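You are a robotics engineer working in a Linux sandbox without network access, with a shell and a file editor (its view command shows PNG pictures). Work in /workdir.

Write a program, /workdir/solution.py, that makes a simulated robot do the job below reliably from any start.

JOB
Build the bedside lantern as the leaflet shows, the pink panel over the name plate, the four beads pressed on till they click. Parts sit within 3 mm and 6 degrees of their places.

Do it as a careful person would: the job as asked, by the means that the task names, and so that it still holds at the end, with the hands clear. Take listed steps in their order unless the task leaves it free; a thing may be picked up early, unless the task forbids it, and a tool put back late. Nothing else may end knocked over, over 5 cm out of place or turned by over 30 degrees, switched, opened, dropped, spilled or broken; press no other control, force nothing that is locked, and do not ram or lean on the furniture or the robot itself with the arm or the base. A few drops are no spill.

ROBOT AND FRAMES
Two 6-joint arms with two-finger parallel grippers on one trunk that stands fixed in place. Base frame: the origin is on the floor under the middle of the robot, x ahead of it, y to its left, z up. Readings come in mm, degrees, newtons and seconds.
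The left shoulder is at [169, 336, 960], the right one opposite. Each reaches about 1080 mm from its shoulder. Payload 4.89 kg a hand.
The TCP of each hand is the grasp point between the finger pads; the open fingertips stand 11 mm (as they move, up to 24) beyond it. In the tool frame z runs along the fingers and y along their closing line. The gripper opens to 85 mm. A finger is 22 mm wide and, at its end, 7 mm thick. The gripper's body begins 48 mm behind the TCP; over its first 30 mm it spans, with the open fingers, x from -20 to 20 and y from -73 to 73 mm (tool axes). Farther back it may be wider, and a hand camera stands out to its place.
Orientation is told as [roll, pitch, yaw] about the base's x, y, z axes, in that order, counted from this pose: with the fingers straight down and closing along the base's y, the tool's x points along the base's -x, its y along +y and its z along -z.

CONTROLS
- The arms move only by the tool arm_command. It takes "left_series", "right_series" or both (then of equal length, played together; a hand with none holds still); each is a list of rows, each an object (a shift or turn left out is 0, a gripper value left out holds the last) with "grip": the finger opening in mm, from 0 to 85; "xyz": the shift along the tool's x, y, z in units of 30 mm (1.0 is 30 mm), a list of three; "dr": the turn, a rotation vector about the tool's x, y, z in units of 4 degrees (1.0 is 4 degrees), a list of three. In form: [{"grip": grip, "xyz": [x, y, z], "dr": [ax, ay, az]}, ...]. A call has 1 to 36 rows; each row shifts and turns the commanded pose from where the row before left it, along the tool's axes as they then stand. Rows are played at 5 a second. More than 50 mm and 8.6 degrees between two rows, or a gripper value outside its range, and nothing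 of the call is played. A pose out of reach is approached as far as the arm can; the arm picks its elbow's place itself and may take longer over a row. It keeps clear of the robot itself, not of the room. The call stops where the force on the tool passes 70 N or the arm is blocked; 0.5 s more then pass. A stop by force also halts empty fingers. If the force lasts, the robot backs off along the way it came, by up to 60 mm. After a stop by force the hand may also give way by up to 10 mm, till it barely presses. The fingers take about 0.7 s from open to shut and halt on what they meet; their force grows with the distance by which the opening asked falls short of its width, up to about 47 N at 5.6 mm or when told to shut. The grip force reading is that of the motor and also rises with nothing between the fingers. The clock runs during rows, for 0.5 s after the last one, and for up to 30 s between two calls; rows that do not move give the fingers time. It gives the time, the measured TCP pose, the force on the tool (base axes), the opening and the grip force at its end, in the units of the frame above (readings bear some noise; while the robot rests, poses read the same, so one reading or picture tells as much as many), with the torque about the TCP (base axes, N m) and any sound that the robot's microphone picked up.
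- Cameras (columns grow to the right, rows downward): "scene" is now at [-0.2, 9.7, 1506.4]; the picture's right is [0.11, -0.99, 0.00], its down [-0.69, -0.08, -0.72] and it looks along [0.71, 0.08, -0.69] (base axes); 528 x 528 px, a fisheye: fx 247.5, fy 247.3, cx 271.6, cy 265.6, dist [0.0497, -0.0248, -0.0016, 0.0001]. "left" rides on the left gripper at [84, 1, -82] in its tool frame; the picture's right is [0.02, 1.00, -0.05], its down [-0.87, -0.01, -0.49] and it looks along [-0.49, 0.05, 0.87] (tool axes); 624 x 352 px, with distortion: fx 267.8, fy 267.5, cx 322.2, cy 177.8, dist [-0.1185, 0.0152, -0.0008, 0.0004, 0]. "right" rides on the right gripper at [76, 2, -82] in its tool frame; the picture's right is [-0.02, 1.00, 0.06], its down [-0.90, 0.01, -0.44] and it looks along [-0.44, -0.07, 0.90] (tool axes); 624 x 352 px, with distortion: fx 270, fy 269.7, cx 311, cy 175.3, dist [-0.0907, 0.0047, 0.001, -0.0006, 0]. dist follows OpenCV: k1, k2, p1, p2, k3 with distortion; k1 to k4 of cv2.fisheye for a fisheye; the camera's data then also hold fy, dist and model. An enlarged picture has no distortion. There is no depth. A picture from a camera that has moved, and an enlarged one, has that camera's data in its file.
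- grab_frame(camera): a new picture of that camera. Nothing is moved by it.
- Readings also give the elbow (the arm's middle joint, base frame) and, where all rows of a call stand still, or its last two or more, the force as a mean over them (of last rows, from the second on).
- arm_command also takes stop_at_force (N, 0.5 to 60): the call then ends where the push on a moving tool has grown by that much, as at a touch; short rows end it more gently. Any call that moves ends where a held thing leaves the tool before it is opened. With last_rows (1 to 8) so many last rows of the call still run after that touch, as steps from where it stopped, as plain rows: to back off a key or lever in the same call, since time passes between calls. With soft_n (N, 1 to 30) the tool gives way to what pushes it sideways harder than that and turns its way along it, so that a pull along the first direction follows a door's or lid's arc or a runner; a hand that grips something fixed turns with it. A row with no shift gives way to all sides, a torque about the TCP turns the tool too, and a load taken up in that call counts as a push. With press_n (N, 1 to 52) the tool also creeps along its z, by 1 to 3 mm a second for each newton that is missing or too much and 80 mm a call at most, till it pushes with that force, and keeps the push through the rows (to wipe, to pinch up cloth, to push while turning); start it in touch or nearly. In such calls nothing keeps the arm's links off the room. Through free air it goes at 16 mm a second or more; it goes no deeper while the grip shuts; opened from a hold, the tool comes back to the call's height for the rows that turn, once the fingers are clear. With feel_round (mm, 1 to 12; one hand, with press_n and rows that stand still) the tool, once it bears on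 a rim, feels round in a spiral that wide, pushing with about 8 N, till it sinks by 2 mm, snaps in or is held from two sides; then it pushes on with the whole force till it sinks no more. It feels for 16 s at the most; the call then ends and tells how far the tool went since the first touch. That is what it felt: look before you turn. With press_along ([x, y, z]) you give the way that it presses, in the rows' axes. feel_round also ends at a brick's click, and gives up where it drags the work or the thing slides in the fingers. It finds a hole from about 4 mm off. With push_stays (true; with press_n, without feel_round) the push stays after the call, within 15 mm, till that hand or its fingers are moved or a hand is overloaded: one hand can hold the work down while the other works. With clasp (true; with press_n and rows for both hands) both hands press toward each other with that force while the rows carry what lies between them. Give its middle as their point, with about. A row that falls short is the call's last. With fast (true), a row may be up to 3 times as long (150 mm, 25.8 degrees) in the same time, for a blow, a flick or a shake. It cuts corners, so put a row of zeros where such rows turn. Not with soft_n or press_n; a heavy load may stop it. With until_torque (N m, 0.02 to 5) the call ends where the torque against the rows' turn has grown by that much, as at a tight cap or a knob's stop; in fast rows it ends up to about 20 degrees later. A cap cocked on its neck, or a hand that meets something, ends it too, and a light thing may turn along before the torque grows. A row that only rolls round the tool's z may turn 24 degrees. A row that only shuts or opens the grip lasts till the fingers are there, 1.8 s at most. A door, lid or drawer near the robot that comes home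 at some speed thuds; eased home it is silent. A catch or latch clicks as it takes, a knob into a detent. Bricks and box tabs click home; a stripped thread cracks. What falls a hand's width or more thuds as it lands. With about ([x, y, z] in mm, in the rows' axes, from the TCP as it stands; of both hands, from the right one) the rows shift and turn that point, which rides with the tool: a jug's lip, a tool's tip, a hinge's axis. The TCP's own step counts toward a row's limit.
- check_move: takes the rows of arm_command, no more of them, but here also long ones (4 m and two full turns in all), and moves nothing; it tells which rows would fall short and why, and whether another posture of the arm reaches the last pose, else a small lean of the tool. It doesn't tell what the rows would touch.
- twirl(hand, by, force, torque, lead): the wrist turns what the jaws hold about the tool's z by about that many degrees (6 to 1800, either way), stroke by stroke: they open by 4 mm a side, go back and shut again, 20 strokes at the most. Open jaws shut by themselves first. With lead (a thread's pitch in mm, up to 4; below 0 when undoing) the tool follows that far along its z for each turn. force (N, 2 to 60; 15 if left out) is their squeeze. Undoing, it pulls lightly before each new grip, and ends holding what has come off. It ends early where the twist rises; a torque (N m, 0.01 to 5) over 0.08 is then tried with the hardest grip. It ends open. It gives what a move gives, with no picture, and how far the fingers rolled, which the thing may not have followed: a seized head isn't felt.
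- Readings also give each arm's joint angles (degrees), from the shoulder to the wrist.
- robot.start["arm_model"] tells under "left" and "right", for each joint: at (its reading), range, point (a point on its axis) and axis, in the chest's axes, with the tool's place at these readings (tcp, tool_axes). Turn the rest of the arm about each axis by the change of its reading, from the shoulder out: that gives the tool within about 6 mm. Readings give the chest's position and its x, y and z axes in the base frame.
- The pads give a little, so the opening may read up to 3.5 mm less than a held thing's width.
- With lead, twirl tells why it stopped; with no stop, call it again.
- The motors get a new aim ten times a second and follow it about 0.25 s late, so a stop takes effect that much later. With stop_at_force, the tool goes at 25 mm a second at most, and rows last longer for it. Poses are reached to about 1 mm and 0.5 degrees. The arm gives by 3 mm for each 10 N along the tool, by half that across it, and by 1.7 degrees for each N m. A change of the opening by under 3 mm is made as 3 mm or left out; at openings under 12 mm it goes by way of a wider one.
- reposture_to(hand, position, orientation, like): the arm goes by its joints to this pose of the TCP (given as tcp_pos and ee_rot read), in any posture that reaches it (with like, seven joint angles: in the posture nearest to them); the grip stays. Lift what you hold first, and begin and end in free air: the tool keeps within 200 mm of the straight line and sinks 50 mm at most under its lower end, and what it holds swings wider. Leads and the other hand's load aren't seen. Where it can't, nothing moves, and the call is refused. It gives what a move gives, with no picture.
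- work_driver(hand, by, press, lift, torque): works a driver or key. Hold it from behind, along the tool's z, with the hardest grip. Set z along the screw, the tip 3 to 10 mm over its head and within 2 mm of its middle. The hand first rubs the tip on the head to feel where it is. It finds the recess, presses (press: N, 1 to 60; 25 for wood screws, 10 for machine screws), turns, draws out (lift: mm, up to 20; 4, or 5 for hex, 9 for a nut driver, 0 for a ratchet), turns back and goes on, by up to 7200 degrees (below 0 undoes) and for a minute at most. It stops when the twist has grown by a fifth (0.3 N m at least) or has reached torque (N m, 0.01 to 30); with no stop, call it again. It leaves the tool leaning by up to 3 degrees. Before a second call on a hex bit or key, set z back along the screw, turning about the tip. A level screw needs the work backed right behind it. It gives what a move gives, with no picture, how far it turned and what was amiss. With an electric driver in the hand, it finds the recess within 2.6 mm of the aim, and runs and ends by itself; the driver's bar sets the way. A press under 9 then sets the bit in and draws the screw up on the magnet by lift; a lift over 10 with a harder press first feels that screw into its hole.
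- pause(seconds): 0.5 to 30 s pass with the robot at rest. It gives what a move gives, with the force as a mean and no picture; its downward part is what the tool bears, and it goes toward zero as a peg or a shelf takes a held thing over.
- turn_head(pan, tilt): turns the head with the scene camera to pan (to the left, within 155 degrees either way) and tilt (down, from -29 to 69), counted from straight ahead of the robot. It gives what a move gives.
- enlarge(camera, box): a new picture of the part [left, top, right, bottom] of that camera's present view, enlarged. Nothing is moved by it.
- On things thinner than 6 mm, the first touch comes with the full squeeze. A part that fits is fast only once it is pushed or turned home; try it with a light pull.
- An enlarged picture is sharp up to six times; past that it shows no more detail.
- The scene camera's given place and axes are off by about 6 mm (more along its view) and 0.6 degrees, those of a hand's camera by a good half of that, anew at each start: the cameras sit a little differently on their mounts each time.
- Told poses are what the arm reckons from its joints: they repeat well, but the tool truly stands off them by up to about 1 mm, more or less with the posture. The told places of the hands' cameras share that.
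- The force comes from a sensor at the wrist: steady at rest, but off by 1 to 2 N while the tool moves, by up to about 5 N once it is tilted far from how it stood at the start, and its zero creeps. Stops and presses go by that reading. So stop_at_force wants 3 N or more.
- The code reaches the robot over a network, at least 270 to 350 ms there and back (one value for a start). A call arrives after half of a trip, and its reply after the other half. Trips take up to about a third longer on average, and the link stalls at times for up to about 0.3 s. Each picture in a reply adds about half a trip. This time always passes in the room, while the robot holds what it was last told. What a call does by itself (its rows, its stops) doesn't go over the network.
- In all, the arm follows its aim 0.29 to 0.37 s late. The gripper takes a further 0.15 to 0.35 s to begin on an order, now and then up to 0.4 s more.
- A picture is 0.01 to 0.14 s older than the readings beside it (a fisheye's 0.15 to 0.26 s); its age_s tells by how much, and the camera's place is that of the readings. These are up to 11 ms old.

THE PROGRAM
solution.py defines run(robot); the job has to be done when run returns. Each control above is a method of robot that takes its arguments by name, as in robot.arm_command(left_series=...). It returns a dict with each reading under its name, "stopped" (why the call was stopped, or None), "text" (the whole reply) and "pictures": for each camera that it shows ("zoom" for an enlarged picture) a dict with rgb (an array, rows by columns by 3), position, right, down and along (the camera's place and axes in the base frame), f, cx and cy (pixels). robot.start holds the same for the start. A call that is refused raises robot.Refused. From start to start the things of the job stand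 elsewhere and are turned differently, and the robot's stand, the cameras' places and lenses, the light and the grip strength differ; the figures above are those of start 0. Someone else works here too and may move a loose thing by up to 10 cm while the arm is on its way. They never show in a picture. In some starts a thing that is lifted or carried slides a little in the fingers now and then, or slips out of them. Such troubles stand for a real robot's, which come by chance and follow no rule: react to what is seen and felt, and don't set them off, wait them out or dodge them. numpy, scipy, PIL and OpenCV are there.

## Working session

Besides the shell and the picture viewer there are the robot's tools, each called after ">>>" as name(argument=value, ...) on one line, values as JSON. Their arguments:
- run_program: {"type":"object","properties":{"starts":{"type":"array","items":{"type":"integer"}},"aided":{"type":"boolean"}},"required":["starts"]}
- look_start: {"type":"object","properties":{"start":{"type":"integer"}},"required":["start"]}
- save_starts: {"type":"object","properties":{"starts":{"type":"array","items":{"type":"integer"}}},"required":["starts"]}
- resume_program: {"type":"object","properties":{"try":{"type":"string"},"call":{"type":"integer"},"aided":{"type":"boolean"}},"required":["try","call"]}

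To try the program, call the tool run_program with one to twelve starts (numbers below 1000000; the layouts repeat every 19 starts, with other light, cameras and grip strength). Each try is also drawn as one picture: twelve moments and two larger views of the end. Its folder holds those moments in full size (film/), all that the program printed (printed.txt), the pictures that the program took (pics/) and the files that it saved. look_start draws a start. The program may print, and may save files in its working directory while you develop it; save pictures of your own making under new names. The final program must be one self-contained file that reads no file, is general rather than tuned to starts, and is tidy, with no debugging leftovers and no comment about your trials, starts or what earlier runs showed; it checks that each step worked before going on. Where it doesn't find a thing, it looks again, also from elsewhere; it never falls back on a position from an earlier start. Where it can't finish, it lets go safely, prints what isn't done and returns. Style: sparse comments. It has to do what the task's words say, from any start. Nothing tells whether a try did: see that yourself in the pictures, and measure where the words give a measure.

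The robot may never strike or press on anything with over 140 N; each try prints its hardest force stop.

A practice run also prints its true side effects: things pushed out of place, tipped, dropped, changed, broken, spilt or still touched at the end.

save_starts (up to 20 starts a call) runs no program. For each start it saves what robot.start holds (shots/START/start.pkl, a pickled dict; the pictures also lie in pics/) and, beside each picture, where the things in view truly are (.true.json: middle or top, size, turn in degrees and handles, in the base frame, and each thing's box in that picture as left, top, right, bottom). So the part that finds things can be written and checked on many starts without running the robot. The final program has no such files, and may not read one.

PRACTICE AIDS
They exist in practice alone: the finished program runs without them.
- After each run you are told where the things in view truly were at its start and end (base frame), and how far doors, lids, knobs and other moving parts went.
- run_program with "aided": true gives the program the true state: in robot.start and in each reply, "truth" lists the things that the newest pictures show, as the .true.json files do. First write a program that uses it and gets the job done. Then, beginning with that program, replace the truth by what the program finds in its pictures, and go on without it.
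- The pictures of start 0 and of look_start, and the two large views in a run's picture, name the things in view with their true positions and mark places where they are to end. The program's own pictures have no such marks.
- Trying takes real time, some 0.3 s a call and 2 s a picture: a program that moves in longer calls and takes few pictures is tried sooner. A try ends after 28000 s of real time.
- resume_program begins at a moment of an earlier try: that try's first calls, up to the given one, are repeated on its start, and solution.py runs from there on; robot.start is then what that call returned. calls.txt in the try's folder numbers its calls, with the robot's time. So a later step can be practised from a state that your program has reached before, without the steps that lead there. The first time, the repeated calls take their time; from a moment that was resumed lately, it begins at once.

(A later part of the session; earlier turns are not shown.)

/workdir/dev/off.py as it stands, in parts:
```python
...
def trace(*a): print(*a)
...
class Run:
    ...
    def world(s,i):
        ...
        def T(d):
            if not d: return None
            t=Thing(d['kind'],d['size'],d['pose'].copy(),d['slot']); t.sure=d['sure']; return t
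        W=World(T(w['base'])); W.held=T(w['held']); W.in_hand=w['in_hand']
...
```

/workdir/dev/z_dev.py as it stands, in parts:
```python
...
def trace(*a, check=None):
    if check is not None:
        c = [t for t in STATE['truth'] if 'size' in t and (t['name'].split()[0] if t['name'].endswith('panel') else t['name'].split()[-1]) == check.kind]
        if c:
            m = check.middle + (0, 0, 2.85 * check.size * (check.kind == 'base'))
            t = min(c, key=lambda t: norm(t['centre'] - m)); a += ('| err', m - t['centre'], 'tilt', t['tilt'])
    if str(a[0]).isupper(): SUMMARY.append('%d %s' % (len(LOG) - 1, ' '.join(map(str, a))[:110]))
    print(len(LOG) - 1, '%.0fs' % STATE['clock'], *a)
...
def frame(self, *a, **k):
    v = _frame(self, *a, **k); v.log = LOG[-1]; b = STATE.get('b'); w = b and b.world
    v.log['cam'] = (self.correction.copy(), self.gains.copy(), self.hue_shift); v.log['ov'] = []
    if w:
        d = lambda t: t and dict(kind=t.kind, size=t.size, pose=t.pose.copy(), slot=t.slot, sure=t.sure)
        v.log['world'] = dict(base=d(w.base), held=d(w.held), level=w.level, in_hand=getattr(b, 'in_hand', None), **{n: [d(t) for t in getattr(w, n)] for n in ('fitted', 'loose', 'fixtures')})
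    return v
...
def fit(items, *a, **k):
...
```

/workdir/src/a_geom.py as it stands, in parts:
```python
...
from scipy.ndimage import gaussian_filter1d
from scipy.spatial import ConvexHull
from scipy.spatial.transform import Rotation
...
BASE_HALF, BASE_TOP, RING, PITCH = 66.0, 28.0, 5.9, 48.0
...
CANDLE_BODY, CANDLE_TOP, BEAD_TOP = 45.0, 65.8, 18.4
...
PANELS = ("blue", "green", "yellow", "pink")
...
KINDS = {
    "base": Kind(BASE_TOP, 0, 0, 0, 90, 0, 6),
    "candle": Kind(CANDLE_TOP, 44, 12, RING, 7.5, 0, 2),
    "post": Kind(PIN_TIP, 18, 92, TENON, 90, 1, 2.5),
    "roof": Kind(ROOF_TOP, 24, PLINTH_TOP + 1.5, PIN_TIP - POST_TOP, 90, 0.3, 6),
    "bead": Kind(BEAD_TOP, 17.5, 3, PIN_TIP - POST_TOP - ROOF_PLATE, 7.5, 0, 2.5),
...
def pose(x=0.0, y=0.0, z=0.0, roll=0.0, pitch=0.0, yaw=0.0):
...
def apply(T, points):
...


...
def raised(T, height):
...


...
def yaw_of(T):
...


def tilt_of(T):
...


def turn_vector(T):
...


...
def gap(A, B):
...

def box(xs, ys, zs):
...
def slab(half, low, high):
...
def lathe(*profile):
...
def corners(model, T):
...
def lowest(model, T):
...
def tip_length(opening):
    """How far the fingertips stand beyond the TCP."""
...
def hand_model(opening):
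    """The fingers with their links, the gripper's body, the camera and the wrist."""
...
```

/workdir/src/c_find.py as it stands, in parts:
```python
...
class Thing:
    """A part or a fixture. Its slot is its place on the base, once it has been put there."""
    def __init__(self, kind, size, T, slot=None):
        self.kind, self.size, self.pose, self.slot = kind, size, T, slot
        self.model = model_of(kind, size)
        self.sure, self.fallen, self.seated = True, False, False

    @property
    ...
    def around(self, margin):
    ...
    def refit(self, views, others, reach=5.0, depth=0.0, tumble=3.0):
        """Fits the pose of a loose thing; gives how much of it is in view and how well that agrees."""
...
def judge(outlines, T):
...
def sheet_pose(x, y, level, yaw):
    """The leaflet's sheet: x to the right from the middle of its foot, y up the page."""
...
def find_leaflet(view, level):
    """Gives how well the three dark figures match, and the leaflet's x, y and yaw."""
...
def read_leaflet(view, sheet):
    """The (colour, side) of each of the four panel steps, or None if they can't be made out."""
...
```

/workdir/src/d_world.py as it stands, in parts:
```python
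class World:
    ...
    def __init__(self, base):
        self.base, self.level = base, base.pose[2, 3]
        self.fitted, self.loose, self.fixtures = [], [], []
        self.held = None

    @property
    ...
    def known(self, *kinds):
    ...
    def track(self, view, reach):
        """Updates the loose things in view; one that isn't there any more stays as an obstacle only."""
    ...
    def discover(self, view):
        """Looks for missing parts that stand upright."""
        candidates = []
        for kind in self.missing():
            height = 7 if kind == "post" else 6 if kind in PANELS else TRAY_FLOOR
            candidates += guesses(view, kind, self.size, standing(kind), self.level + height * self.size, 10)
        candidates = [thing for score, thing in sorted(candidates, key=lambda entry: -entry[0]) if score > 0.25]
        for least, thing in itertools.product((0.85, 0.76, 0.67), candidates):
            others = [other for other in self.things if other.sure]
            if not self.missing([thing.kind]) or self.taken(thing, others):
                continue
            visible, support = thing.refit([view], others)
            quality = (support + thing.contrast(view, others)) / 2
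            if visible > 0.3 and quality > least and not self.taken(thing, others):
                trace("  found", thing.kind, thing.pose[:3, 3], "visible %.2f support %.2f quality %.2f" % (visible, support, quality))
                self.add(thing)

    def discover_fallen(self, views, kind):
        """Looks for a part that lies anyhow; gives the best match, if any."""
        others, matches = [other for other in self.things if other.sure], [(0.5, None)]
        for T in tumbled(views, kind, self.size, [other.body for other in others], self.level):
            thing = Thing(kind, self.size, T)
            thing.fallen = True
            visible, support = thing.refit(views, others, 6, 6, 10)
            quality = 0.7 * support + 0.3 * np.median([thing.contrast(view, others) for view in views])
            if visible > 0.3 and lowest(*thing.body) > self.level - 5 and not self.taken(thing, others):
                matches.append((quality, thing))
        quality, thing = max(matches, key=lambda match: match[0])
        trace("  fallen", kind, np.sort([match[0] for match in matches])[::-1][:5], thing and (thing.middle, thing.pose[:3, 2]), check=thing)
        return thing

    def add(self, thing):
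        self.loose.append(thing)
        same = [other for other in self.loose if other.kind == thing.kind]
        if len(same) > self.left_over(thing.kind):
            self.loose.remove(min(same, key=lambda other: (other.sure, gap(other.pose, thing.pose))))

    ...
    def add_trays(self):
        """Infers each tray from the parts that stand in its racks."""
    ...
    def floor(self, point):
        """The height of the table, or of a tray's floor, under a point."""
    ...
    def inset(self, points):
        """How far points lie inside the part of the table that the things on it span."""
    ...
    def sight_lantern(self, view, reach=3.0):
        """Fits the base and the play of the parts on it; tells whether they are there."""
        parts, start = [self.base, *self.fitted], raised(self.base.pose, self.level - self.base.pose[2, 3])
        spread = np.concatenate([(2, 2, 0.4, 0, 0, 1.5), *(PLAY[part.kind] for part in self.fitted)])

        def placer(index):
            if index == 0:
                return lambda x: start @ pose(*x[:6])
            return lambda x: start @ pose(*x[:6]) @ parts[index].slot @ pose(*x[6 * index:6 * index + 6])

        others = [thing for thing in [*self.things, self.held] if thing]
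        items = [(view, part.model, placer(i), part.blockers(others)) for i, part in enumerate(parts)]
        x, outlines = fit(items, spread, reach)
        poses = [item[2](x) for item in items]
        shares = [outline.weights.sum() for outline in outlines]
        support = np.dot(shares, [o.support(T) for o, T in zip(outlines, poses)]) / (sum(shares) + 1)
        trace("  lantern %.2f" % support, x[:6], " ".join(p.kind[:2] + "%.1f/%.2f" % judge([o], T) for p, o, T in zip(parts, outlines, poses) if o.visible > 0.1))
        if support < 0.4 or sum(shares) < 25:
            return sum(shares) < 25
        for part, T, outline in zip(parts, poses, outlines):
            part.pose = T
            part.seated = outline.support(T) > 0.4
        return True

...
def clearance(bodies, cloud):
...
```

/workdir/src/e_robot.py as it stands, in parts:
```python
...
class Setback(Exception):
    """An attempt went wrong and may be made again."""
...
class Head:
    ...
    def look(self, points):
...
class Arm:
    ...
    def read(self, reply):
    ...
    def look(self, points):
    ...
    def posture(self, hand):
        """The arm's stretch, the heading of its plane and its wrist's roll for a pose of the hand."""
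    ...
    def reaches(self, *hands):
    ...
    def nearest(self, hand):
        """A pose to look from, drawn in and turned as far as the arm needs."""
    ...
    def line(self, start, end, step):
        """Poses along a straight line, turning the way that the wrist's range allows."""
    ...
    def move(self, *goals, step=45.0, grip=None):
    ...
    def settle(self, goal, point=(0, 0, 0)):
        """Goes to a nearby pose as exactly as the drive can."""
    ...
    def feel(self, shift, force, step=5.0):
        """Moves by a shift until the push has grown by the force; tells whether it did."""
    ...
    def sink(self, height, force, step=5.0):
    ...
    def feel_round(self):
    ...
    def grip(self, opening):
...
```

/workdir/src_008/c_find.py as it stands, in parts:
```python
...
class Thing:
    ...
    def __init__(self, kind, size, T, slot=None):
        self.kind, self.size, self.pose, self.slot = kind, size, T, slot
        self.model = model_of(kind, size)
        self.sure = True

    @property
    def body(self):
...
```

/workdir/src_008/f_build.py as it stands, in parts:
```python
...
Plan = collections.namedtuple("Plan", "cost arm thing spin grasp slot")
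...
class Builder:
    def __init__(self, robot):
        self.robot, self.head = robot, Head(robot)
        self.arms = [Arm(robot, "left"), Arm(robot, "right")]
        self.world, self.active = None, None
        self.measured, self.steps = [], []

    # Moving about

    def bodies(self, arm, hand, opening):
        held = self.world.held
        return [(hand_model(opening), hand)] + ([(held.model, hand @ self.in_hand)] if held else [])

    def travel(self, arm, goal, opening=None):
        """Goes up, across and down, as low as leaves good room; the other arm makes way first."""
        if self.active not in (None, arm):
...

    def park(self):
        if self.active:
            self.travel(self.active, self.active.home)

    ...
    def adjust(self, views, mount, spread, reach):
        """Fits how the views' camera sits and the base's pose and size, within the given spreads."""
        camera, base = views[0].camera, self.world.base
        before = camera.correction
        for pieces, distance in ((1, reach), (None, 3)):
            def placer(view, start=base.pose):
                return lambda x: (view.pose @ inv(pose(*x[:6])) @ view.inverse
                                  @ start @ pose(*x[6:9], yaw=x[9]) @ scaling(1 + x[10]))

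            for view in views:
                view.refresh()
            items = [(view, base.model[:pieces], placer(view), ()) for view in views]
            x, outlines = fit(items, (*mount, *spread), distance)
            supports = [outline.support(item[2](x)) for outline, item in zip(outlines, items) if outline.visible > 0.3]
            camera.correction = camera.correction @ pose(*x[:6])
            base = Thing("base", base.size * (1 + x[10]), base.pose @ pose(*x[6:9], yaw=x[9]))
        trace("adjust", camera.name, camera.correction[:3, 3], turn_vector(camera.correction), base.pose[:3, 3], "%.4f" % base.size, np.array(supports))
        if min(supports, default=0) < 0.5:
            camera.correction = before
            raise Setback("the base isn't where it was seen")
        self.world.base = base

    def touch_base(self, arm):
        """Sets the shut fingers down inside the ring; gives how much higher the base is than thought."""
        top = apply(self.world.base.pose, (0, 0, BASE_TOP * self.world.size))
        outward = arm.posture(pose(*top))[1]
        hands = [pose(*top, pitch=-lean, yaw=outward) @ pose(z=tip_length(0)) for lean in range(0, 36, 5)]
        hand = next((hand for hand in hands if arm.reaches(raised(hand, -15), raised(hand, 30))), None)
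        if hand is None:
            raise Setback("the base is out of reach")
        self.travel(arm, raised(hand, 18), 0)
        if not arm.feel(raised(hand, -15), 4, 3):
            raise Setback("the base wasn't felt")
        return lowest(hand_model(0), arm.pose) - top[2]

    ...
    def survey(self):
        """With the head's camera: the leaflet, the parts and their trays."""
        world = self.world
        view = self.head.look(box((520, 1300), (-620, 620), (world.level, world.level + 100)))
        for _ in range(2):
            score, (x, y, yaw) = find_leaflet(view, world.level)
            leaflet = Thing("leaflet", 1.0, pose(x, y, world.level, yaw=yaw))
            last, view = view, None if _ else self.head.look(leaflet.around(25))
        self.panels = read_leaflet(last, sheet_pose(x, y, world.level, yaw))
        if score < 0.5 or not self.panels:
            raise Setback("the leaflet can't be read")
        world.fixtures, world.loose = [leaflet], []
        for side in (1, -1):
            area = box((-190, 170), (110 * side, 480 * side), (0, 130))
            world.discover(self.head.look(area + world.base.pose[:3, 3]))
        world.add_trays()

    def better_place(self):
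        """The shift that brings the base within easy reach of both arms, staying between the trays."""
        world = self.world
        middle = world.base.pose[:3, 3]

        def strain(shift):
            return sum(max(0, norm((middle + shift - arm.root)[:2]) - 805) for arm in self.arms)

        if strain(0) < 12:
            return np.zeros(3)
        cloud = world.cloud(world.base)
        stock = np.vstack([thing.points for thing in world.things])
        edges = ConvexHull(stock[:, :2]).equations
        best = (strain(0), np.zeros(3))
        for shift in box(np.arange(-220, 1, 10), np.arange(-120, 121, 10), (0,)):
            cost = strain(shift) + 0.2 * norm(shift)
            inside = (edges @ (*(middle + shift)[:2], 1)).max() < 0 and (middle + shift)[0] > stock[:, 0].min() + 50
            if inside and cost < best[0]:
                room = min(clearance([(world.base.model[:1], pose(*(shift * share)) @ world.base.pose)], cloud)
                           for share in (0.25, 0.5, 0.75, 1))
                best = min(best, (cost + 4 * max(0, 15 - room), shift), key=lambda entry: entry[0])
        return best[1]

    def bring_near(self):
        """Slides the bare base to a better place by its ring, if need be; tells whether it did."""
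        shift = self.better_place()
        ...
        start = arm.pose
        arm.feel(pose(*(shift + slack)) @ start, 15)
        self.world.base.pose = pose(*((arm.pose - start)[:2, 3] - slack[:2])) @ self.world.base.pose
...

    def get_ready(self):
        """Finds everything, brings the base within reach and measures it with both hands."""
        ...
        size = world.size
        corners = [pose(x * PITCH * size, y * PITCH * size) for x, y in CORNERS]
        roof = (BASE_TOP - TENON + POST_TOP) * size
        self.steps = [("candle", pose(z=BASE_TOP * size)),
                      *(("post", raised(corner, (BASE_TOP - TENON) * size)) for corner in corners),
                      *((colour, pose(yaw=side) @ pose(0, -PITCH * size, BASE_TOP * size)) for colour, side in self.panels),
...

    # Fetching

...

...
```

```bash
cd /workdir && python3 - <<'E'
p='src/f_build.py'; s=open(p).read()
a=s.index("Plan = "); b=s.index("    # Moving about")
s=s[:a]+'''Plan = collections.namedtuple("Plan", "cost arm thing spin grasp turn")


def backed(hand, thing, extra=0.0):
    """The hand drawn up between its own jaws till its fingertips are clear of a thing."""
    way = np.array([0, 0, 1.0]) - hand[:3, 1] * hand[2, 1] + 0.05 * hand[:3, 2]
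    way /= norm(way)
    overlap = (thing.points @ way).max() - (corners(hand_model(0)[:2], hand) @ way).min()
    return pose(*(way * (overlap + 10 + extra))) @ hand


class Builder:
    def __init__(self, robot):
        self.robot, self.head = robot, Head(robot)
        self.arms = [Arm(robot, "left"), Arm(robot, "right")]
        self.world = self.active = self.in_hand = self.panels = None
        self.measured, self.steps = [], []

'''+s[b:]
a=s.index("    def bodies("); b=s.index("    def park(")
s=s[:a]+'''    def room(self, hand, opening, cloud):
        """How much room the hand and its load have at a pose."""
        held = self.world.held
        bodies = [(hand_model(opening), hand)] + ([(held.model, hand @ self.in_hand)] if held else [])
        return min(clearance(bodies, cloud), *(lowest(*body) - self.world.level for body in bodies))

    def travel(self, arm, goal, opening=None):
        """Goes up, across and down, as low as leaves good room; the other arm makes way first."""
        if self.active not in (None, arm):
            self.park()
        self.active = None if goal is arm.home else arm
        cloud, widest, routes = self.world.cloud(), round(max(arm.opening, opening or 0)), []
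        low = min(arm.pose[2, 3], goal[2, 3])
        for height in np.arange(low, max(low + 1, self.world.level + 480), 20):
            start, end = (arm.nearest(raised(T, height - T[2, 3])) if height > T[2, 3] + 1 else T
                          for T in (arm.pose, goal))
            room = min(self.room(T, widest, cloud) for T in [start, *arm.line(start, end, 25)])
            routes.append((room - height / 100, start, end))
            if room > min(25, 3 + 0.25 * gap(start, end) + 0.4 * norm(turn_vector(inv(start) @ end))):
                routes = routes[-1:]
                break
        _, start, end = max(routes, key=lambda route: route[0])
        if opening is not None and gap(start, arm.pose) > 1 and abs(opening - arm.opening) > 3:
            arm.move(start)
        arm.move(*[T for T in (start, end) if gap(T, arm.pose) > 2 and T is not goal], goal, grip=opening)
        if gap(arm.pose, goal) > 2.5:
            arm.move(goal)

'''+s[b:]
s=s.replace("        self.world.base = base\n","        self.world.base, self.world.level = base, base.pose[2, 3]\n")
s=s.replace('''        view = self.head.look(box((520, 1300), (-620, 620), (world.level, world.level + 100)))
        for _ in range(2):
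            score, (x, y, yaw) = find_leaflet(view, world.level)
            leaflet = Thing("leaflet", 1.0, pose(x, y, world.level, yaw=yaw))
            last, view = view, None if _ else self.head.look(leaflet.around(25))
        self.panels = read_leaflet(last, sheet_pose(x, y, world.level, yaw))
''','''        area = box((520, 1300), (-620, 620), (world.level, world.level + 100))
        for _ in range(2):
            view = self.head.look(area)
            score, (x, y, yaw) = find_leaflet(view, world.level)
            leaflet = Thing("leaflet", 1.0, pose(x, y, world.level, yaw=yaw))
            area = leaflet.around(25)
        self.panels = read_leaflet(view, sheet_pose(x, y, world.level, yaw))
''')
s=s.replace('''        stock = np.vstack([thing.points for thing in world.things])
        edges = ConvexHull(stock[:, :2]).equations
''','')
s=s.replace('''            inside = (edges @ (*(middle + shift)[:2], 1)).max() < 0 and (middle + shift)[0] > stock[:, 0].min() + 50
            if inside and cost < best[0]:
''','''            if cost < best[0] and (middle + shift)[0] > cloud[:, 0].min() + 50 and world.inset(middle + shift) > 0:
''')
s=s.replace("arm.feel(raised(hand, -15), 4, 3)","arm.sink(hand[2, 3] - 15, 4, 3)").replace("arm.feel(pose(*(shift + slack)) @ start, 15)","arm.feel(shift + slack, 15)")
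s=s.replace("        corners = [pose(x * PITCH","        sockets = [pose(x * PITCH").replace("for corner in corners)","for corner in sockets)")
a=s.index("    # Fetching")
s=s[:a]+'''    # Searching

    def overlook(self, spot, half):
        """Views of a part of the table by the nearer hand, from three sides in turn."""
        arm = min(self.measured, key=lambda arm: norm(spot[:2] - arm.root[:2]) - 60 * (arm is self.active))
        cloud, outward = self.world.cloud(), arm.posture(pose(*spot))[1]
        area = spot + lathe((half, -min(half, spot[2] - self.world.level)), (0.8 * half, 0.8 * half))
        for turn, slant in ((0, 35), (90, 16), (-90, 35)):
            eye = pose(*spot, pitch=-slant, yaw=outward + turn) @ pose(z=min(230 + half, 400), pitch=16)
            hand = arm.nearest(eye @ pose(*-arm.mount[:3, 3]))
            while self.room(hand, 85, cloud) < 20:
                hand = arm.nearest(raised(hand, 20))
            self.travel(arm, hand, 85)
            yield arm.look(area)

    def inspect(self, thing):
        """Looks closely at a part that may lie anyhow."""
        world = self.world
        world.loose.remove(thing)
        views = list(self.overlook(thing.middle, 0.7 * KINDS[thing.kind].height * world.size + 15))
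        found = world.discover_fallen(views, thing.kind)
        if found:
            found.doubtful = False

    def search(self, kind):
        """Looks for a part where it was lost, then on its tray, then all over the table."""
        world = self.world
        mates = ("roof", *PANELS) if kind in ("roof", *PANELS) else ("candle", "post", "bead")
        tray = "panel tray" if "roof" in mates else "post tray"
        spots = [(world.dropped[kind], 180)] if kind in world.dropped else []
        spots += [(thing.pose[:3, 3], 150) for thing in world.fixtures if thing.kind == tray]
        spots += [(spot + (world.base.pose[0, 3], 0, 0), 200) for spot in box((-100, 120), (0, 330, -330), (0,))]
        for spot, half in spots:
            views = []
            for view in self.overlook(np.array([*spot[:2], world.level]), half):
                views.append(view)
                world.track(view, 10)
                world.discover(view)
                if not any(part.kind in mates for part in world.fitted) and kind not in world.dropped:
                    world.add_trays()
                if world.known(kind):
                    break
            else:
                world.discover_fallen(views, kind)
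            if self.confirm(kind):
                return
        raise Setback("it can't be found")

    def confirm(self, kind):
        for thing in self.world.known(kind):
            if thing.doubtful:
                self.inspect(thing)
        return self.world.known(kind)

    # Fetching

    def opening_for(self, kind):
        return KINDS[kind].width * self.world.size + (10 if kind == "bead" else 16)

    def hover(self, kind, hand):
        """Where the hand waits before it sets a part in, so that its camera sees the part and the place."""
        aside = {"candle": (25, 0, 35), "post": (25, 0, 55), "roof": (45, 0, 35), "bead": (8, 0, 26)}
        x, y, z = np.multiply(aside.get(kind, (0, 13, 142)), self.world.size)
        outward = -np.sign(apply(inv(hand), self.world.base.pose[:3, 3])[1])
        return pose(*apply(pose(yaw=yaw_of(hand)), (x, y * outward, z))) @ hand

    def grasps(self, thing):
        """Ways to hold a part, the plainest first: (handicap, the hand's pose in the part's frame)."""
        spec, size = KINDS[thing.kind], thing.size
        for lean in (0, 12, 24, 34, 42, 48, 56, 66, 90) if thing.fallen else (0, 12, 24):
            sine, cosine, depth = np.sin(np.radians(lean)), np.cos(np.radians(lean)), min(10, spec.height / 4)
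            if tilt_of(thing.pose) > 45 and lean and thing.kind not in PANELS:
                depth = np.clip((spec.width * size / 2 - 1.5 - 11 * cosine) / sine, -1, depth)
            for (shift, higher), pitch in itertools.product(((0, 0), (4, 0), (-4, 0), (0, 5)), {-lean, lean}):
                height = spec.tips * size + higher + depth * cosine + 11 * sine
                yield (lean + 3 * abs(shift) + 6 * higher,
                       pose(shift, 0, height, pitch=pitch) @ pose(z=tip_length(spec.width * size) - depth))

    def plan(self, kind, target):
        """The best hand, part and grip to bring a part of that kind to a pose, or None."""
        world, spec, plans = self.world, KINDS[kind], []
        fingers, shut = hand_model(self.opening_for(kind)), hand_model(spec.width * world.size)
        spins = [pose(yaw=spin) for spin in np.arange(0, 360, max(spec.symmetry, 15))]

        def cost(arm, hand, higher, cloud):
            if tilt_of(hand) > 64 or not arm.reaches(hand, higher) or lowest(shut, hand) < world.floor(hand[:3, 3]) - 1:
                return np.inf
            room = min(clearance([(fingers, hand)], cloud[norm(cloud[:, :2] - hand[:2, 3], axis=1) < 300]),
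                       lowest(fingers[4:], hand) - world.floor(hand[:3, 3]))
            stretch, _, roll = arm.posture(higher)
            return (40 * np.clip(1 - room / 12, 0, 2) ** 2 + 200 * (room < 0.5) + abs(roll) / 40
                    + max(0, stretch - 770) / 4 + tilt_of(hand) ** 2 / 100) if room > -3 else np.inf

        def faces_in(hand):
            return kind == "post" and apply(inv(hand), world.base.pose[:3, 3])[0] > 0

        for thing in world.known(kind):
            cloud, own = world.cloud(thing), []
            for handicap, grasp in self.grasps(thing):
                if own and min(plan.cost for plan in own) < 50 + handicap:
                    break
                for arm in self.measured:
                    taking = [cost(arm, hand, backed(hand, thing), cloud) for hand in thing.pose @ spins @ grasp]
                    if min(taking) == np.inf:
                        continue
                    setting = [cost(arm, hand, self.hover(kind, hand), cloud) + 12 * faces_in(hand)
                               for hand in target @ spins @ grasp]
                    total = handicap + min(taking) + min(setting) + norm(thing.middle - arm.root) / 15 - 35
                    own.append(Plan(total, arm, thing, spins[np.argmin(taking)], grasp, spins[np.argmin(setting)]))
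            plans += [plan for plan in own if plan.cost < np.inf]
        return min(plans, key=lambda plan: plan.cost, default=None)

    def fetch(self, plan):
        """Looks at the part twice on the way down and takes it up."""
        world, (_, arm, thing, spin, grasp, _) = self.world, plan
        hand, opening = thing.pose @ spin @ grasp, self.opening_for(thing.kind)
        trace("fetch", thing.kind, arm.name, "cost %.0f" % plan.cost, thing.pose[:3, 3], "yaw %.0f lean %.0f/%.0f" % (yaw_of(hand), tilt_of(hand), turn_vector(grasp)[1]))
        self.travel(arm, arm.nearest(backed(hand, thing, 70) @ pose(y=22 if hand[2, 1] > 0 else -22)), opening)
        views = [arm.look(thing.around(50))]
        world.track(views[0], 8)
        world.discover(views[0])
        if not thing.sure or thing not in world.loose:
            raise Setback("it isn't where it was seen")
        self.travel(arm, backed(thing.pose @ spin @ grasp, thing))
        views.append(arm.look(thing.around(12)))
        thing.refit(views, world.things, 4, 1.5)
        _, support = thing.refit(views[1:], world.things, 1, 0, 0.5)
        trace("  seen", thing.pose[:3, 3], turn_vector(pose(yaw=-yaw_of(thing.pose)) @ thing.pose), "%.2f" % support, check=thing)
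        if support < 0.45:
            thing.sure = False
            raise Setback("it isn't where it was seen")
        hand = thing.pose @ spin @ grasp
        above = backed(hand, thing)
        arm.settle(above)
        if arm.feel((hand - arm.pose)[:3, 3], 5):
            if gap(arm.pose, hand) > 3.5:
                arm.move(above)
                raise Setback("the fingers met something")
            arm.move(raised(arm.pose, 1.5))
        arm.grip(0)
        width = KINDS[thing.kind].width * world.size
        if not max(width - 4, 1.2) < arm.opening < width + 2:
            arm.grip(opening)
            arm.move(above)
            thing.sure = False
            raise Setback("the grip missed")
        self.in_hand = inv(grasp)
        self.in_hand[[0, 2], 3] = (inv(arm.pose) @ thing.pose)[[0, 2], 3]
        world.loose.remove(thing)
        world.held, arm.least_opening, thing.pose = thing, arm.opening / 2, arm.pose @ self.in_hand
        lift = thing.pose[:3, 2] if tilt_of(thing.pose) < 15 else np.array([0, 0, 1])
        arm.move(pose(*(30 * lift)) @ arm.pose, step=15)

    def sight_held(self, arm, views):
        """Fits how the part sits between the fingers, down which it may have slid."""
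        thing, pad, fits = self.world.held, arm.pose @ pose(z=-10), []
        spread = (0.5, 0.4, 2.5, 0.2, 1.5 + thing.fallen, 1.5 if thing.kind == "roof" else 0.2)
        for slide in (0, *range(-6, int(KINDS[thing.kind].height - KINDS[thing.kind].tips), 4)):
            def place(x):
                return pad @ pose(*x) @ inv(pad) @ raised(arm.pose @ self.in_hand, -slide)

            x, outlines = fit([(view, thing.model, place, ()) for view in views], spread, 5)
            visible, support = judge(outlines, place(x))
            fits.append((support * min(1, visible / 0.4) + 0.08 * (slide == 0), place(x)))
        support, thing.pose = max(fits, key=lambda entry: entry[0])
        trace("  held", (inv(arm.pose) @ thing.pose - self.in_hand)[:3, 3], turn_vector(inv(arm.pose) @ thing.pose @ inv(self.in_hand)), "%.2f/%.2f" % (fits[0][0], support), check=thing)
        self.in_hand = inv(arm.pose) @ thing.pose

    def release(self, arm):
        thing, self.world.held = self.world.held, None
        thing.pose = arm.pose @ self.in_hand
        arm.grip(self.opening_for(thing.kind))
        arm.move(backed(arm.pose, thing), arm.nearest(backed(arm.pose, thing, 30)))

    def set_down(self, arm, target):
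        """Puts the held part down gently at a pose off the lantern."""
        thing, hand = self.world.held, target @ inv(self.in_hand)
        trace("SET DOWN", thing.kind, target[:3, 3], target[:3, 2])
        self.travel(arm, raised(hand, 32))
        arm.settle(raised(hand, 32), self.in_hand[:3, 3])
        if arm.sink(hand[2, 3] - 8, 5, 3) and gap(arm.pose, hand) > 9:
            arm.feel_round()
        self.world.loose.append(thing)
        thing.doubtful = thing.fallen
        self.release(arm)

    def lay_out(self, kind):
        """Moves a part that can't be fitted as it lies to a free spot: upright, or with its top toward the robot."""
        world = self.world
        spots = box(np.arange(420, 900, 20), np.arange(-400, 401, 20), (world.level,))
        room = np.minimum(KDTree(world.cloud(world.known(kind)[0])[:, :2]).query(spots[:, :2])[0], world.inset(spots))
        spot = spots[np.argmax(np.minimum(room, 90) - spots[:, 0] / 10)]
        for rest in [pose()] * (kind in ("candle", "bead", "roof")) + [pose(pitch=-90)] * (kind in ("candle", "bead", "post")):
            model = Thing(kind, world.size, rest)
            target = pose(*(spot - model.middle)[:2], world.floor(spot) - lowest(*model.body)) @ rest
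            plan = self.plan(kind, target)
            if plan:
                self.fetch(plan)
                return self.set_down(plan.arm, target @ plan.turn)
        raise Setback("it can't be taken as it lies")

    # Fitting

    def find_lantern(self, arm):
        """Finds the lantern again after it has been moved."""
        world = self.world
        trace("LANTERN LOST")
        for turn in (0, 60, -60, 120):
            over = pose(*world.base.pose[:3, 3], yaw=yaw_of(arm.pose) + turn) @ pose(40, 0, 340)
            self.travel(arm, arm.nearest(over))
            if world.find_lantern(arm.look(world.base.around(110))):
                return
        raise Setback("the lantern can't be found")

    def insert(self, arm, slot):
        """One try at setting the held part into its slot; tells whether it went home."""
        world, thing, clicks = self.world, self.world.held, arm.clicks
        entry = KINDS[thing.kind].entry * world.size
        self.travel(arm, self.hover(thing.kind, world.base.pose @ slot @ inv(self.in_hand)))
        thing.pose = arm.pose @ self.in_hand
        half = {"bead": 12, "post": 35}.get(thing.kind, 55) * world.size
        views = [arm.look(np.vstack([thing.around(4), apply(world.base.pose @ slot, slab(half, entry, entry))]))]
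        if thing.kind == "post":
            views.append(arm.look(apply(thing.pose, slab(15, -10, 50))))
        self.sight_held(arm, views)
        if not world.sight_lantern(views[0]):
            self.find_lantern(arm)
            return False
        mouth = world.mouth(slot) @ inv(self.in_hand)
        home = mouth[2, 3]

        def short():
            return arm.pose[2, 3] - home

        over = max(short(), entry + 10)
        arm.move(raised(arm.pose, over - short()), raised(mouth, over), step=15)
        if not arm.sink(home + entry + 4, 5):
            arm.settle(raised(mouth, short()), self.in_hand[:3, 3])
        trace("  aimed", (arm.pose @ self.in_hand - world.mouth(slot))[:3, 3], check=world.base)
        if arm.sink(home + entry - 7, 5, 2) and short() > 3.5:
            trace("FEEL ROUND", thing.kind, "%.1f" % short())
            arm.feel_round()
        if short() < max(entry - 5, 3.5):
            if short() < 20 or not arm.sink(home + 6, 8):
                arm.sink(home - 7, 8, 2)
        trace("  inserted", "short %.1f" % short(), arm.force)
        thing.pose = arm.pose @ self.in_hand
        if arm.clicks > clicks and thing.kind == "bead":
            return True
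        if -5 < short() < 4 and world.sight_lantern(arm.look(np.vstack([thing.points, world.base.points]))):
            return True
        trace("RETRY", thing.kind, "%.1f" % short())
        arm.move(raised(arm.pose, max(entry + 8 - short(), 10)), step=15)
        return False

    def press(self, arm, bead):
        """Presses on a bead with the shut fingers, harder each time, till it clicks."""
        clicks, top = arm.clicks, apply(bead.pose, (0, 0, BEAD_TOP * bead.size))
        outward = arm.posture(pose(*top))[1]
        hands = [pose(*top, yaw=yaw_of(arm.pose)), *(pose(*top, pitch=-lean, yaw=outward) for lean in (8, 16, 24))]
        hands = [hand @ pose(z=tip_length(0)) for hand in hands]
        hand = next((hand for hand in hands if arm.reaches(raised(hand, -25), raised(hand, 25))), hands[-1])
        self.travel(arm, raised(hand, 10), 0)
        arm.settle(raised(hand, 10))
        for force in (25, 42, 56):
            arm.sink(hand[2, 3] - 32, force, 2)
            trace("  pressed", force, arm.clicks - clicks, "short %.1f" % (arm.pose - hand)[2, 3], arm.force)
            if arm.clicks > clicks:
                break
        arm.move(raised(arm.pose, 40))

    def mount(self, kind, slot):
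        world = self.world
        if not self.confirm(kind):
            self.search(kind)
        plan = self.plan(kind, world.base.pose @ slot)
        if plan is None:
            return self.lay_out(kind)
        self.fetch(plan)
        arm, thing, origin, clicks = plan.arm, plan.thing, plan.thing.pose, plan.arm.clicks
        try:
            if not any(self.insert(arm, slot @ plan.turn) for _ in range(4)):
                raise Setback("it doesn't go into its place")
        except Slipped:
            raise
        except Setback:
            self.set_down(arm, origin)
            raise
        self.release(arm)
        thing.slot, thing.pose, thing.fallen = slot, world.mouth(slot), False
        world.fitted.append(thing)
        if kind == "bead" and arm.clicks == clicks:
            self.press(arm, thing)
        thing.fast = arm.clicks > clicks
        world.sight_lantern(arm.look(thing.around(40)))
        trace("  placed", (inv(world.base.pose @ slot) @ thing.pose)[:3, 3], "tilt %.1f" % tilt_of(thing.pose), check=thing)

    def review(self):
        """Looks again at parts that weren't seen in their places; those that aren't there count as dropped."""
        world = self.world
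        for part in [part for part in world.fitted if not part.seated]:
            trace("REVIEW", part.kind)
            if not any(world.sight_lantern(view) and part.seated for view in self.overlook(part.middle, 90)):
                trace("GONE", part.kind)
                world.fitted.remove(part)
                world.dropped[part.kind] = part.middle

    def open_steps(self):
        return [step for step in self.steps if not any(part.slot is step[1] for part in self.world.fitted)]

    def build(self):
        for arm in self.arms:
            arm.move(arm.home)
        self.head.turn(0, 45)
        for _ in range(4):
            try:
                self.get_ready()
                break
            except Setback as setback:
                trace("SETBACK", setback)
                self.park()
        world, tries = self.world, collections.Counter()
        while self.open_steps() and tries[len(world.fitted)] < 5:
            kind, slot = self.open_steps()[0]
            tries[len(world.fitted)] += 1
            try:
                if tries[len(world.fitted)] == 1 and kind in ("candle", self.panels[0][0]):
                    self.search(kind)
                self.mount(kind, slot)
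                self.review()
            except Slipped:
                trace("SLIPPED", kind, self.active.pose[:3, 3])
                world.dropped[kind], world.held = self.active.pose[:3, 3], None
                self.active.move(self.active.nearest(raised(self.active.pose, 60)))
            except Setback as setback:
                trace("SETBACK", kind, setback)
                tries[len(world.fitted)] += 3 * ("can't" in str(setback))
        self.park()
        trace("END", [kind for kind, _ in self.open_steps()], [part.fast for part in world.fitted if part.kind == "bead"])


def run(robot):
    Builder(robot).build()
'''
open(p,'w').write(s)
p='src/a_geom.py'; s=open(p).read()
s=s.replace("import ConvexHull","import ConvexHull, KDTree")
open(p,'w').write(s)
p='src/c_find.py'; s=open(p).read()
s=s.replace("        self.sure, self.fallen, self.seated = True, False, False\n","        self.sure = True\n        self.doubtful = self.fallen = self.seated = self.fast = False\n")
open(p,'w').write(s)
p='src/d_world.py'; s=open(p).read()
s=s.replace("        self.held = None\n","        self.held, self.dropped = None, {}\n")
s=s.replace("                self.add(thing)\n","                thing.doubtful = thing.kind in self.dropped\n                self.add(thing)\n")
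s=s.replace('''check=thing)
        return thing
''','''check=thing)
        if thing:
            if kind == "bead" and tilt_of(thing.pose) < 15:
                thing.pose, thing.fallen = pose(*thing.middle) @ pose(z=-BEAD_TOP * self.size / 2), False
            thing.doubtful = True
            self.add(thing)
        return thing
''')
s=s.replace('''            part.seated = outline.support(T) > 0.4
''','''            if outline.visible > 0.15:
                part.seated = outline.support(T) > (0.12 if part.seated else 0.4)
''')
open(p,'w').write(s)
E
sed -i "s/if str(a\[0\]).isupper()/if str(a[0]).isupper()/; s/dict(kind=t.kind, size=t.size, pose=t.pose.copy(), slot=t.slot, sure=t.sure)/dict(kind=t.kind, size=t.size, pose=t.pose.copy(), slot=t.slot, sure=t.sure, fallen=t.fallen)/" dev/z_dev.py; sed -i "s/t.sure=d\['sure'\]; return t/t.sure=d['sure']; t.fallen=d['fallen']; return t/" dev/off.py; ./build.sh; cat dev/t10.py | head -20; python3 dev/t10.py 2>&1 | grep -v found | tail -30 | cut -c1-170
```

```text
1654 solution.py
exec(open('/workdir/dev/off.py').read())
LOG=[]
def trace(*a): LOG.append(a)
for n in (20,21,22,23,24,25,27,28,38,45):
    d=f'runs/006_start{n}'; V=pics(d); T=truth(d); b=[t for t in T if t['name'].endswith('base')][0]
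    scene_cal(V,b); z=b['foot_top_z'][0]
    w=[v for v in V if v.tag=='wide'][0]; sc,(x,y,yaw)=find_leaflet(w,z)
    t0=time.time(); G=guesses(w,'base',1.0,standing('base'),740,4)
    #,[('%.2f'%s,int(norm(g.middle-b['centre']))) for s,g in G],'%.1fs'%(time.time()-t0))
    for h in('left','right'): B,s,_,_=calib(V,h,tp(b),b['size'][0]/132)
    for tags in(('sposts','spanels'),('over',)):
        W=World(Thing('base',s,tp(b))); W.fixtures.append(Thing('leaflet',1,pose(x,y,z,yaw=yaw))); t0=time.time(); LOG.clear()
        for v in V:
            if v.tag in tags: W.discover(v)
        W.add_trays()
        E=[(th.kind,err(th,T)) for th in W.loose+W.fixtures[1:]]
        print(n,tags[0],'%.1fs'%(time.time()-t0),'missing',W.missing(),'bad',[(k,e[0][:2].round(0).tolist(),round(e[1])) for k,e in E if e and (norm(e[0][:2])>7 or abs(e[1])>(5 if k!='post' else 50))],'weak',[(a[1],a[3].split()[-1]) for a in LOG if float(a[3].split()[-1])<.75])
20 sposts 2.1s missing ['blue', 'bead'] bad [('panel tray', [4.0, 12.0], -6)] weak []
20 over 3.1s missing ['blue'] bad [('panel tray', [4.0, 8.0], -4)] weak []
21 sposts 2.2s missing ['blue', 'pink'] bad [] weak []
21 over 3.0s missing ['post'] bad [('pink', [-7.0, 7.0], 3)] weak [('post', '0.72')]
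22 sposts 2.3s missing ['blue', 'green', 'bead'] bad [] weak [('bead', '0.74'), ('bead', '0.74')]
22 over 3.1s missing [] bad [('green', [-4.0, 10.0], 6)] weak [('green', '0.73')]
23 sposts 2.6s missing ['blue', 'yellow'] bad [] weak []
23 over 1.9s missing ['post'] bad [] weak [('post', '0.70'), ('post', '0.72')]
24 sposts 2.3s missing ['blue', 'green'] bad [] weak [('bead', '0.74')]
24 over 2.1s missing [] bad [] weak [('post', '0.70'), ('post', '0.68')]
25 sposts 1.6s missing ['yellow', 'pink', 'bead'] bad [] weak [('bead', '0.73'), ('bead', '0.74'), ('bead', '0.72')]
25 over 3.0s missing [] bad [] weak []
27 sposts 1.7s missing ['green', 'yellow'] bad [] weak [('bead', '0.70'), ('bead', '0.70')]
27 over 2.7s missing [] bad [] weak []
28 sposts 2.2s missing ['blue', 'pink'] bad [] weak [('bead', '0.68')]
28 over 2.5s missing [] bad [] weak [('post', '0.72')]
38 sposts 2.2s missing ['candle', 'yellow', 'pink', 'roof', 'bead'] bad [] weak []
38 over 1.6s missing ['bead'] bad [] weak [('bead', '0.69')]
45 sposts 1.4s missing ['bead'] bad [] weak [('bead', '0.72'), ('bead', '0.72')]
45 over 1.6s missing [] bad [] weak [('bead', '0.74')]
```

>>> run_program(starts=[3,7,8], aided=true)

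```text
start 3: the program ran to its end; ended at 463 s after 206 calls; force stops 0; side effects: none; picture: runs/010_start3/film.png
truly, at the start (base frame, mm): lantern base middle [564.0, 142.0, 758.0], turned 120.0 degrees; battery candle middle [410.0, 440.0, 779.0], turned -14.0 degrees; corner post middle [613.0, 483.0, 827.0], turned 86.0 degrees; corner post middle [609.0, 428.0, 827.0], turned 86.0 degrees; corner post middle [606.0, 373.0, 827.0], turned 86.0 degrees; corner post middle [602.0, 318.0, 827.0], turned 86.0 degrees; yellow lantern panel middle [666.0, -29.0, 806.0], turned -78.0 degrees; pink lantern panel middle [690.0, -139.0, 806.0], turned -78.0 degrees; green lantern panel middle [740.0, -128.0, 806.0], turned -78.0 degrees; blue lantern panel middle [716.0, -18.0, 806.0], turned -78.0 degrees; lantern roof middle [571.0, -113.0, 761.0], turned -92.0 degrees; roof bead middle [518.0, 447.0, 754.0], turned 5.0 degrees; roof bead middle [467.0, 364.0, 754.0], turned 2.0 degrees; roof bead middle [423.0, 328.0, 754.0], turned 60.0 degrees; roof bead middle [567.0, 315.0, 754.0], turned 150.0 degrees; lantern panel tray middle [620.0, -96.0, 752.0], turned -78.0 degrees
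truly, at the end (base frame, mm): lantern base middle [564.0, 142.0, 758.0], turned 120.0 degrees; battery candle middle [564.0, 142.0, 804.0], turned -28.0 degrees; corner post middle [545.0, 72.0, 830.0], turned 30.0 degrees; corner post middle [494.0, 160.0, 830.0], turned -150.0 degrees; corner post middle [634.0, 123.0, 830.0], turned -60.0 degrees; corner post middle [582.0, 211.0, 830.0], turned 120.0 degrees; yellow lantern panel middle [665.0, -29.0, 806.0], turned -78.0 degrees; pink lantern panel middle [689.0, -139.0, 806.0], turned -78.0 degrees; green lantern panel middle [520.0, 115.0, 829.0], turned -60.0 degrees; blue lantern panel middle [715.0, -18.0, 806.0], turned -78.0 degrees; lantern roof middle [571.0, -113.0, 761.0], turned -92.0 degrees; roof bead middle [518.0, 447.0, 754.0], turned 5.0 degrees; roof bead middle [467.0, 364.0, 754.0], turned 2.0 degrees; roof bead middle [423.0, 328.0, 754.0], turned 60.0 degrees; roof bead middle [567.0, 315.0, 754.0], turned 150.0 degrees; lantern post tray middle [517.0, 406.0, 753.0], turned -94.0 degrees































































































































































































































































































































































































































































































































































































































































































































































































































































































































































































































































































































































































































































































































































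














































































































































































































































































































































































































































































































































































































































































































































































































































































































180 SETBACK blue it isn't where it was seen; 186 SETBACK blue it isn't where it was seen; 192 SETBACK blue it isn't where it was seen; 198 SETBACK blue it isn't where it was seen; 204 SETBACK blue it isn't where it was seen; 206 END ['blue', 'yellow', 'pink', 'roof', 'bead', 'bead', 'bead', 'bead'] [] cpu 35

start 7: the program ran to its end; ended at 90 s after 56 calls; force stops 0; side effects: none; picture: runs/010_start7/film.png
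truly, at the start (base frame, mm): lantern base middle [600.0, -84.0, 753.0], turned 13.0 degrees; battery candle middle [626.0, -374.0, 774.0], turned -14.0 degrees; corner post middle [496.0, -431.0, 824.0], turned -97.0 degrees; corner post middle [502.0, -375.0, 824.0], turned -97.0 degrees; corner post middle [509.0, -319.0, 824.0], turned -97.0 degrees; corner post middle [515.0, -263.0, 824.0], turned -97.0 degrees; yellow lantern panel middle [543.0, 183.0, 802.0], turned 80.0 degrees; pink lantern panel middle [563.0, 295.0, 802.0], turned 80.0 degrees; blue lantern panel middle [492.0, 192.0, 802.0], turned 80.0 degrees; green lantern panel middle [512.0, 305.0, 802.0], turned 80.0 degrees; lantern roof middle [668.0, 219.0, 756.0], turned 163.0 degrees; roof bead middle [643.0, -287.0, 749.0], turned 130.0 degrees; roof bead middle [554.0, -311.0, 749.0], turned 100.0 degrees; roof bead middle [709.0, -269.0, 749.0], turned -60.0 degrees; roof bead middle [680.0, -385.0, 749.0], turned 157.0 degrees; lantern panel tray middle [613.0, 228.0, 747.0], turned 80.0 degrees
truly, at the end (base frame, mm): lantern base middle [600.0, -84.0, 753.0], turned 13.0 degrees; battery candle middle [626.0, -374.0, 774.0], turned -14.0 degrees; corner post middle [496.0, -431.0, 824.0], turned -97.0 degrees; corner post middle [502.0, -375.0, 824.0], turned -97.0 degrees; corner post middle [509.0, -319.0, 824.0], turned -97.0 degrees; corner post middle [515.0, -263.0, 824.0], turned -97.0 degrees; yellow lantern panel middle [543.0, 183.0, 802.0], turned 80.0 degrees; pink lantern panel middle [563.0, 295.0, 802.0], turned 80.0 degrees; blue lantern panel middle [492.0, 192.0, 802.0], turned 80.0 degrees; green lantern panel middle [512.0, 305.0, 802.0], turned 80.0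 degrees; lantern roof middle [668.0, 219.0, 756.0], turned 163.0 degrees; roof bead middle [643.0, -287.0, 749.0], turned 130.0 degrees; roof bead middle [554.0, -311.0, 749.0], turned 100.0 degrees; roof bead middle [709.0, -269.0, 749.0], turned -60.0 degrees; roof bead middle [680.0, -385.0, 749.0], turned 157.0 degrees; pink pyjama shorts middle [572.0, -618.0, 768.0], its own corners (two of the hem, then the upper outer ends) [[558.0, -662.0, 736.0], [687.0, -665.0, 736.0], [696.0, -561.0, 740.0], [550.0, -522.0, 737.0]], the middle of its top edge [649.0, -604.0, 736.0], 18% lying open







































































































































































































































































































































































































































































































































































































































































































































































































































































































































































































































































































































































































































































































































































































































































































































































































































































































































































































































































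
















































































































































































































































































































































































































































































































































35 SETBACK the leaflet can't be read; 42 SETBACK the leaflet can't be read; 49 SETBACK the leaflet can't be read; 56 SETBACK the leaflet can't be read; 56 END [] [] cpu 15

start 8: the program ran to its end; ended at 740 s after 333 calls; force stops 0; side effects: none; picture: runs/010_start8/film.png
truly, at the start (base frame, mm): lantern base middle [744.0, -17.0, 749.0], turned 72.0 degrees; battery candle middle [611.0, 300.0, 767.0], turned -153.0 degrees; corner post middle [708.0, 306.0, 810.0], turned 74.0 degrees; corner post middle [695.0, 259.0, 810.0], turned 75.0 degrees; corner post middle [682.0, 212.0, 810.0], turned 75.0 degrees; corner post middle [669.0, 164.0, 810.0], turned 75.0 degrees; yellow lantern panel middle [749.0, -199.0, 791.0], turned -90.0 degrees; pink lantern panel middle [704.0, -299.0, 791.0], turned -90.0 degrees; blue lantern panel middle [704.0, -199.0, 791.0], turned -90.0 degrees; green lantern panel middle [749.0, -299.0, 791.0], turned -90.0 degrees; lantern roof middle [618.0, -247.0, 751.0], turned -91.0 degrees; roof bead middle [622.0, 159.0, 745.0], turned -180.0 degrees; roof bead middle [641.0, 213.0, 745.0], turned -5.0 degrees; roof bead middle [661.0, 248.0, 745.0], turned 65.0 degrees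; roof bead middle [534.0, 323.0, 745.0], turned -66.0 degrees; lantern post tray middle [611.0, 256.0, 744.0], turned -105.0 degrees
truly, at the end (base frame, mm): lantern base middle [694.0, 40.0, 749.0], turned 76.0 degrees; battery candle middle [694.0, 40.0, 790.0], turned -167.0 degrees; corner post middle [639.0, 8.0, 813.0], turned -15.0 degrees; corner post middle [661.0, 95.0, 813.0], turned 76.0 degrees; corner post middle [727.0, -15.0, 813.0], turned -14.0 degrees; corner post middle [749.0, 73.0, 813.0], turned 76.0 degrees; yellow lantern panel middle [706.0, 84.0, 812.0], turned 166.0 degrees; blue lantern panel middle [650.0, 52.0, 812.0], turned -104.0 degrees; green lantern panel middle [683.0, -4.0, 812.0], turned -14.0 degrees; lantern roof middle [694.0, 41.0, 882.0], turned -104.0 degrees; roof bead middle [622.0, 159.0, 745.0], turned -180.0 degrees; roof bead middle [641.0, 213.0, 745.0], turned -6.0 degrees; roof bead middle [662.0, 95.0, 882.0], turned 64.0 degrees; roof bead middle [534.0, 322.0, 745.0], turned -66.0 degrees














































































































































































































































































































































































































































































































































































































































































































































































































































































































































































































































































































































































































































































































































































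











































































































































































































































































































































































































































































































































































































































































































































































































































54 SETBACK the base isn't where it was seen; 295 SETBACK bead it isn't where it was seen; 318 SETBACK bead it isn't where it was seen; 320 SETBACK bead it isn't where it was seen; 325 SETBACK bead it isn't where it was seen; 327 SETBACK bead it isn't where it was seen; 332 SETBACK bead it isn't where it was seen; 333 END ['bead', 'bead', 'bead'] [True] cpu 71
```

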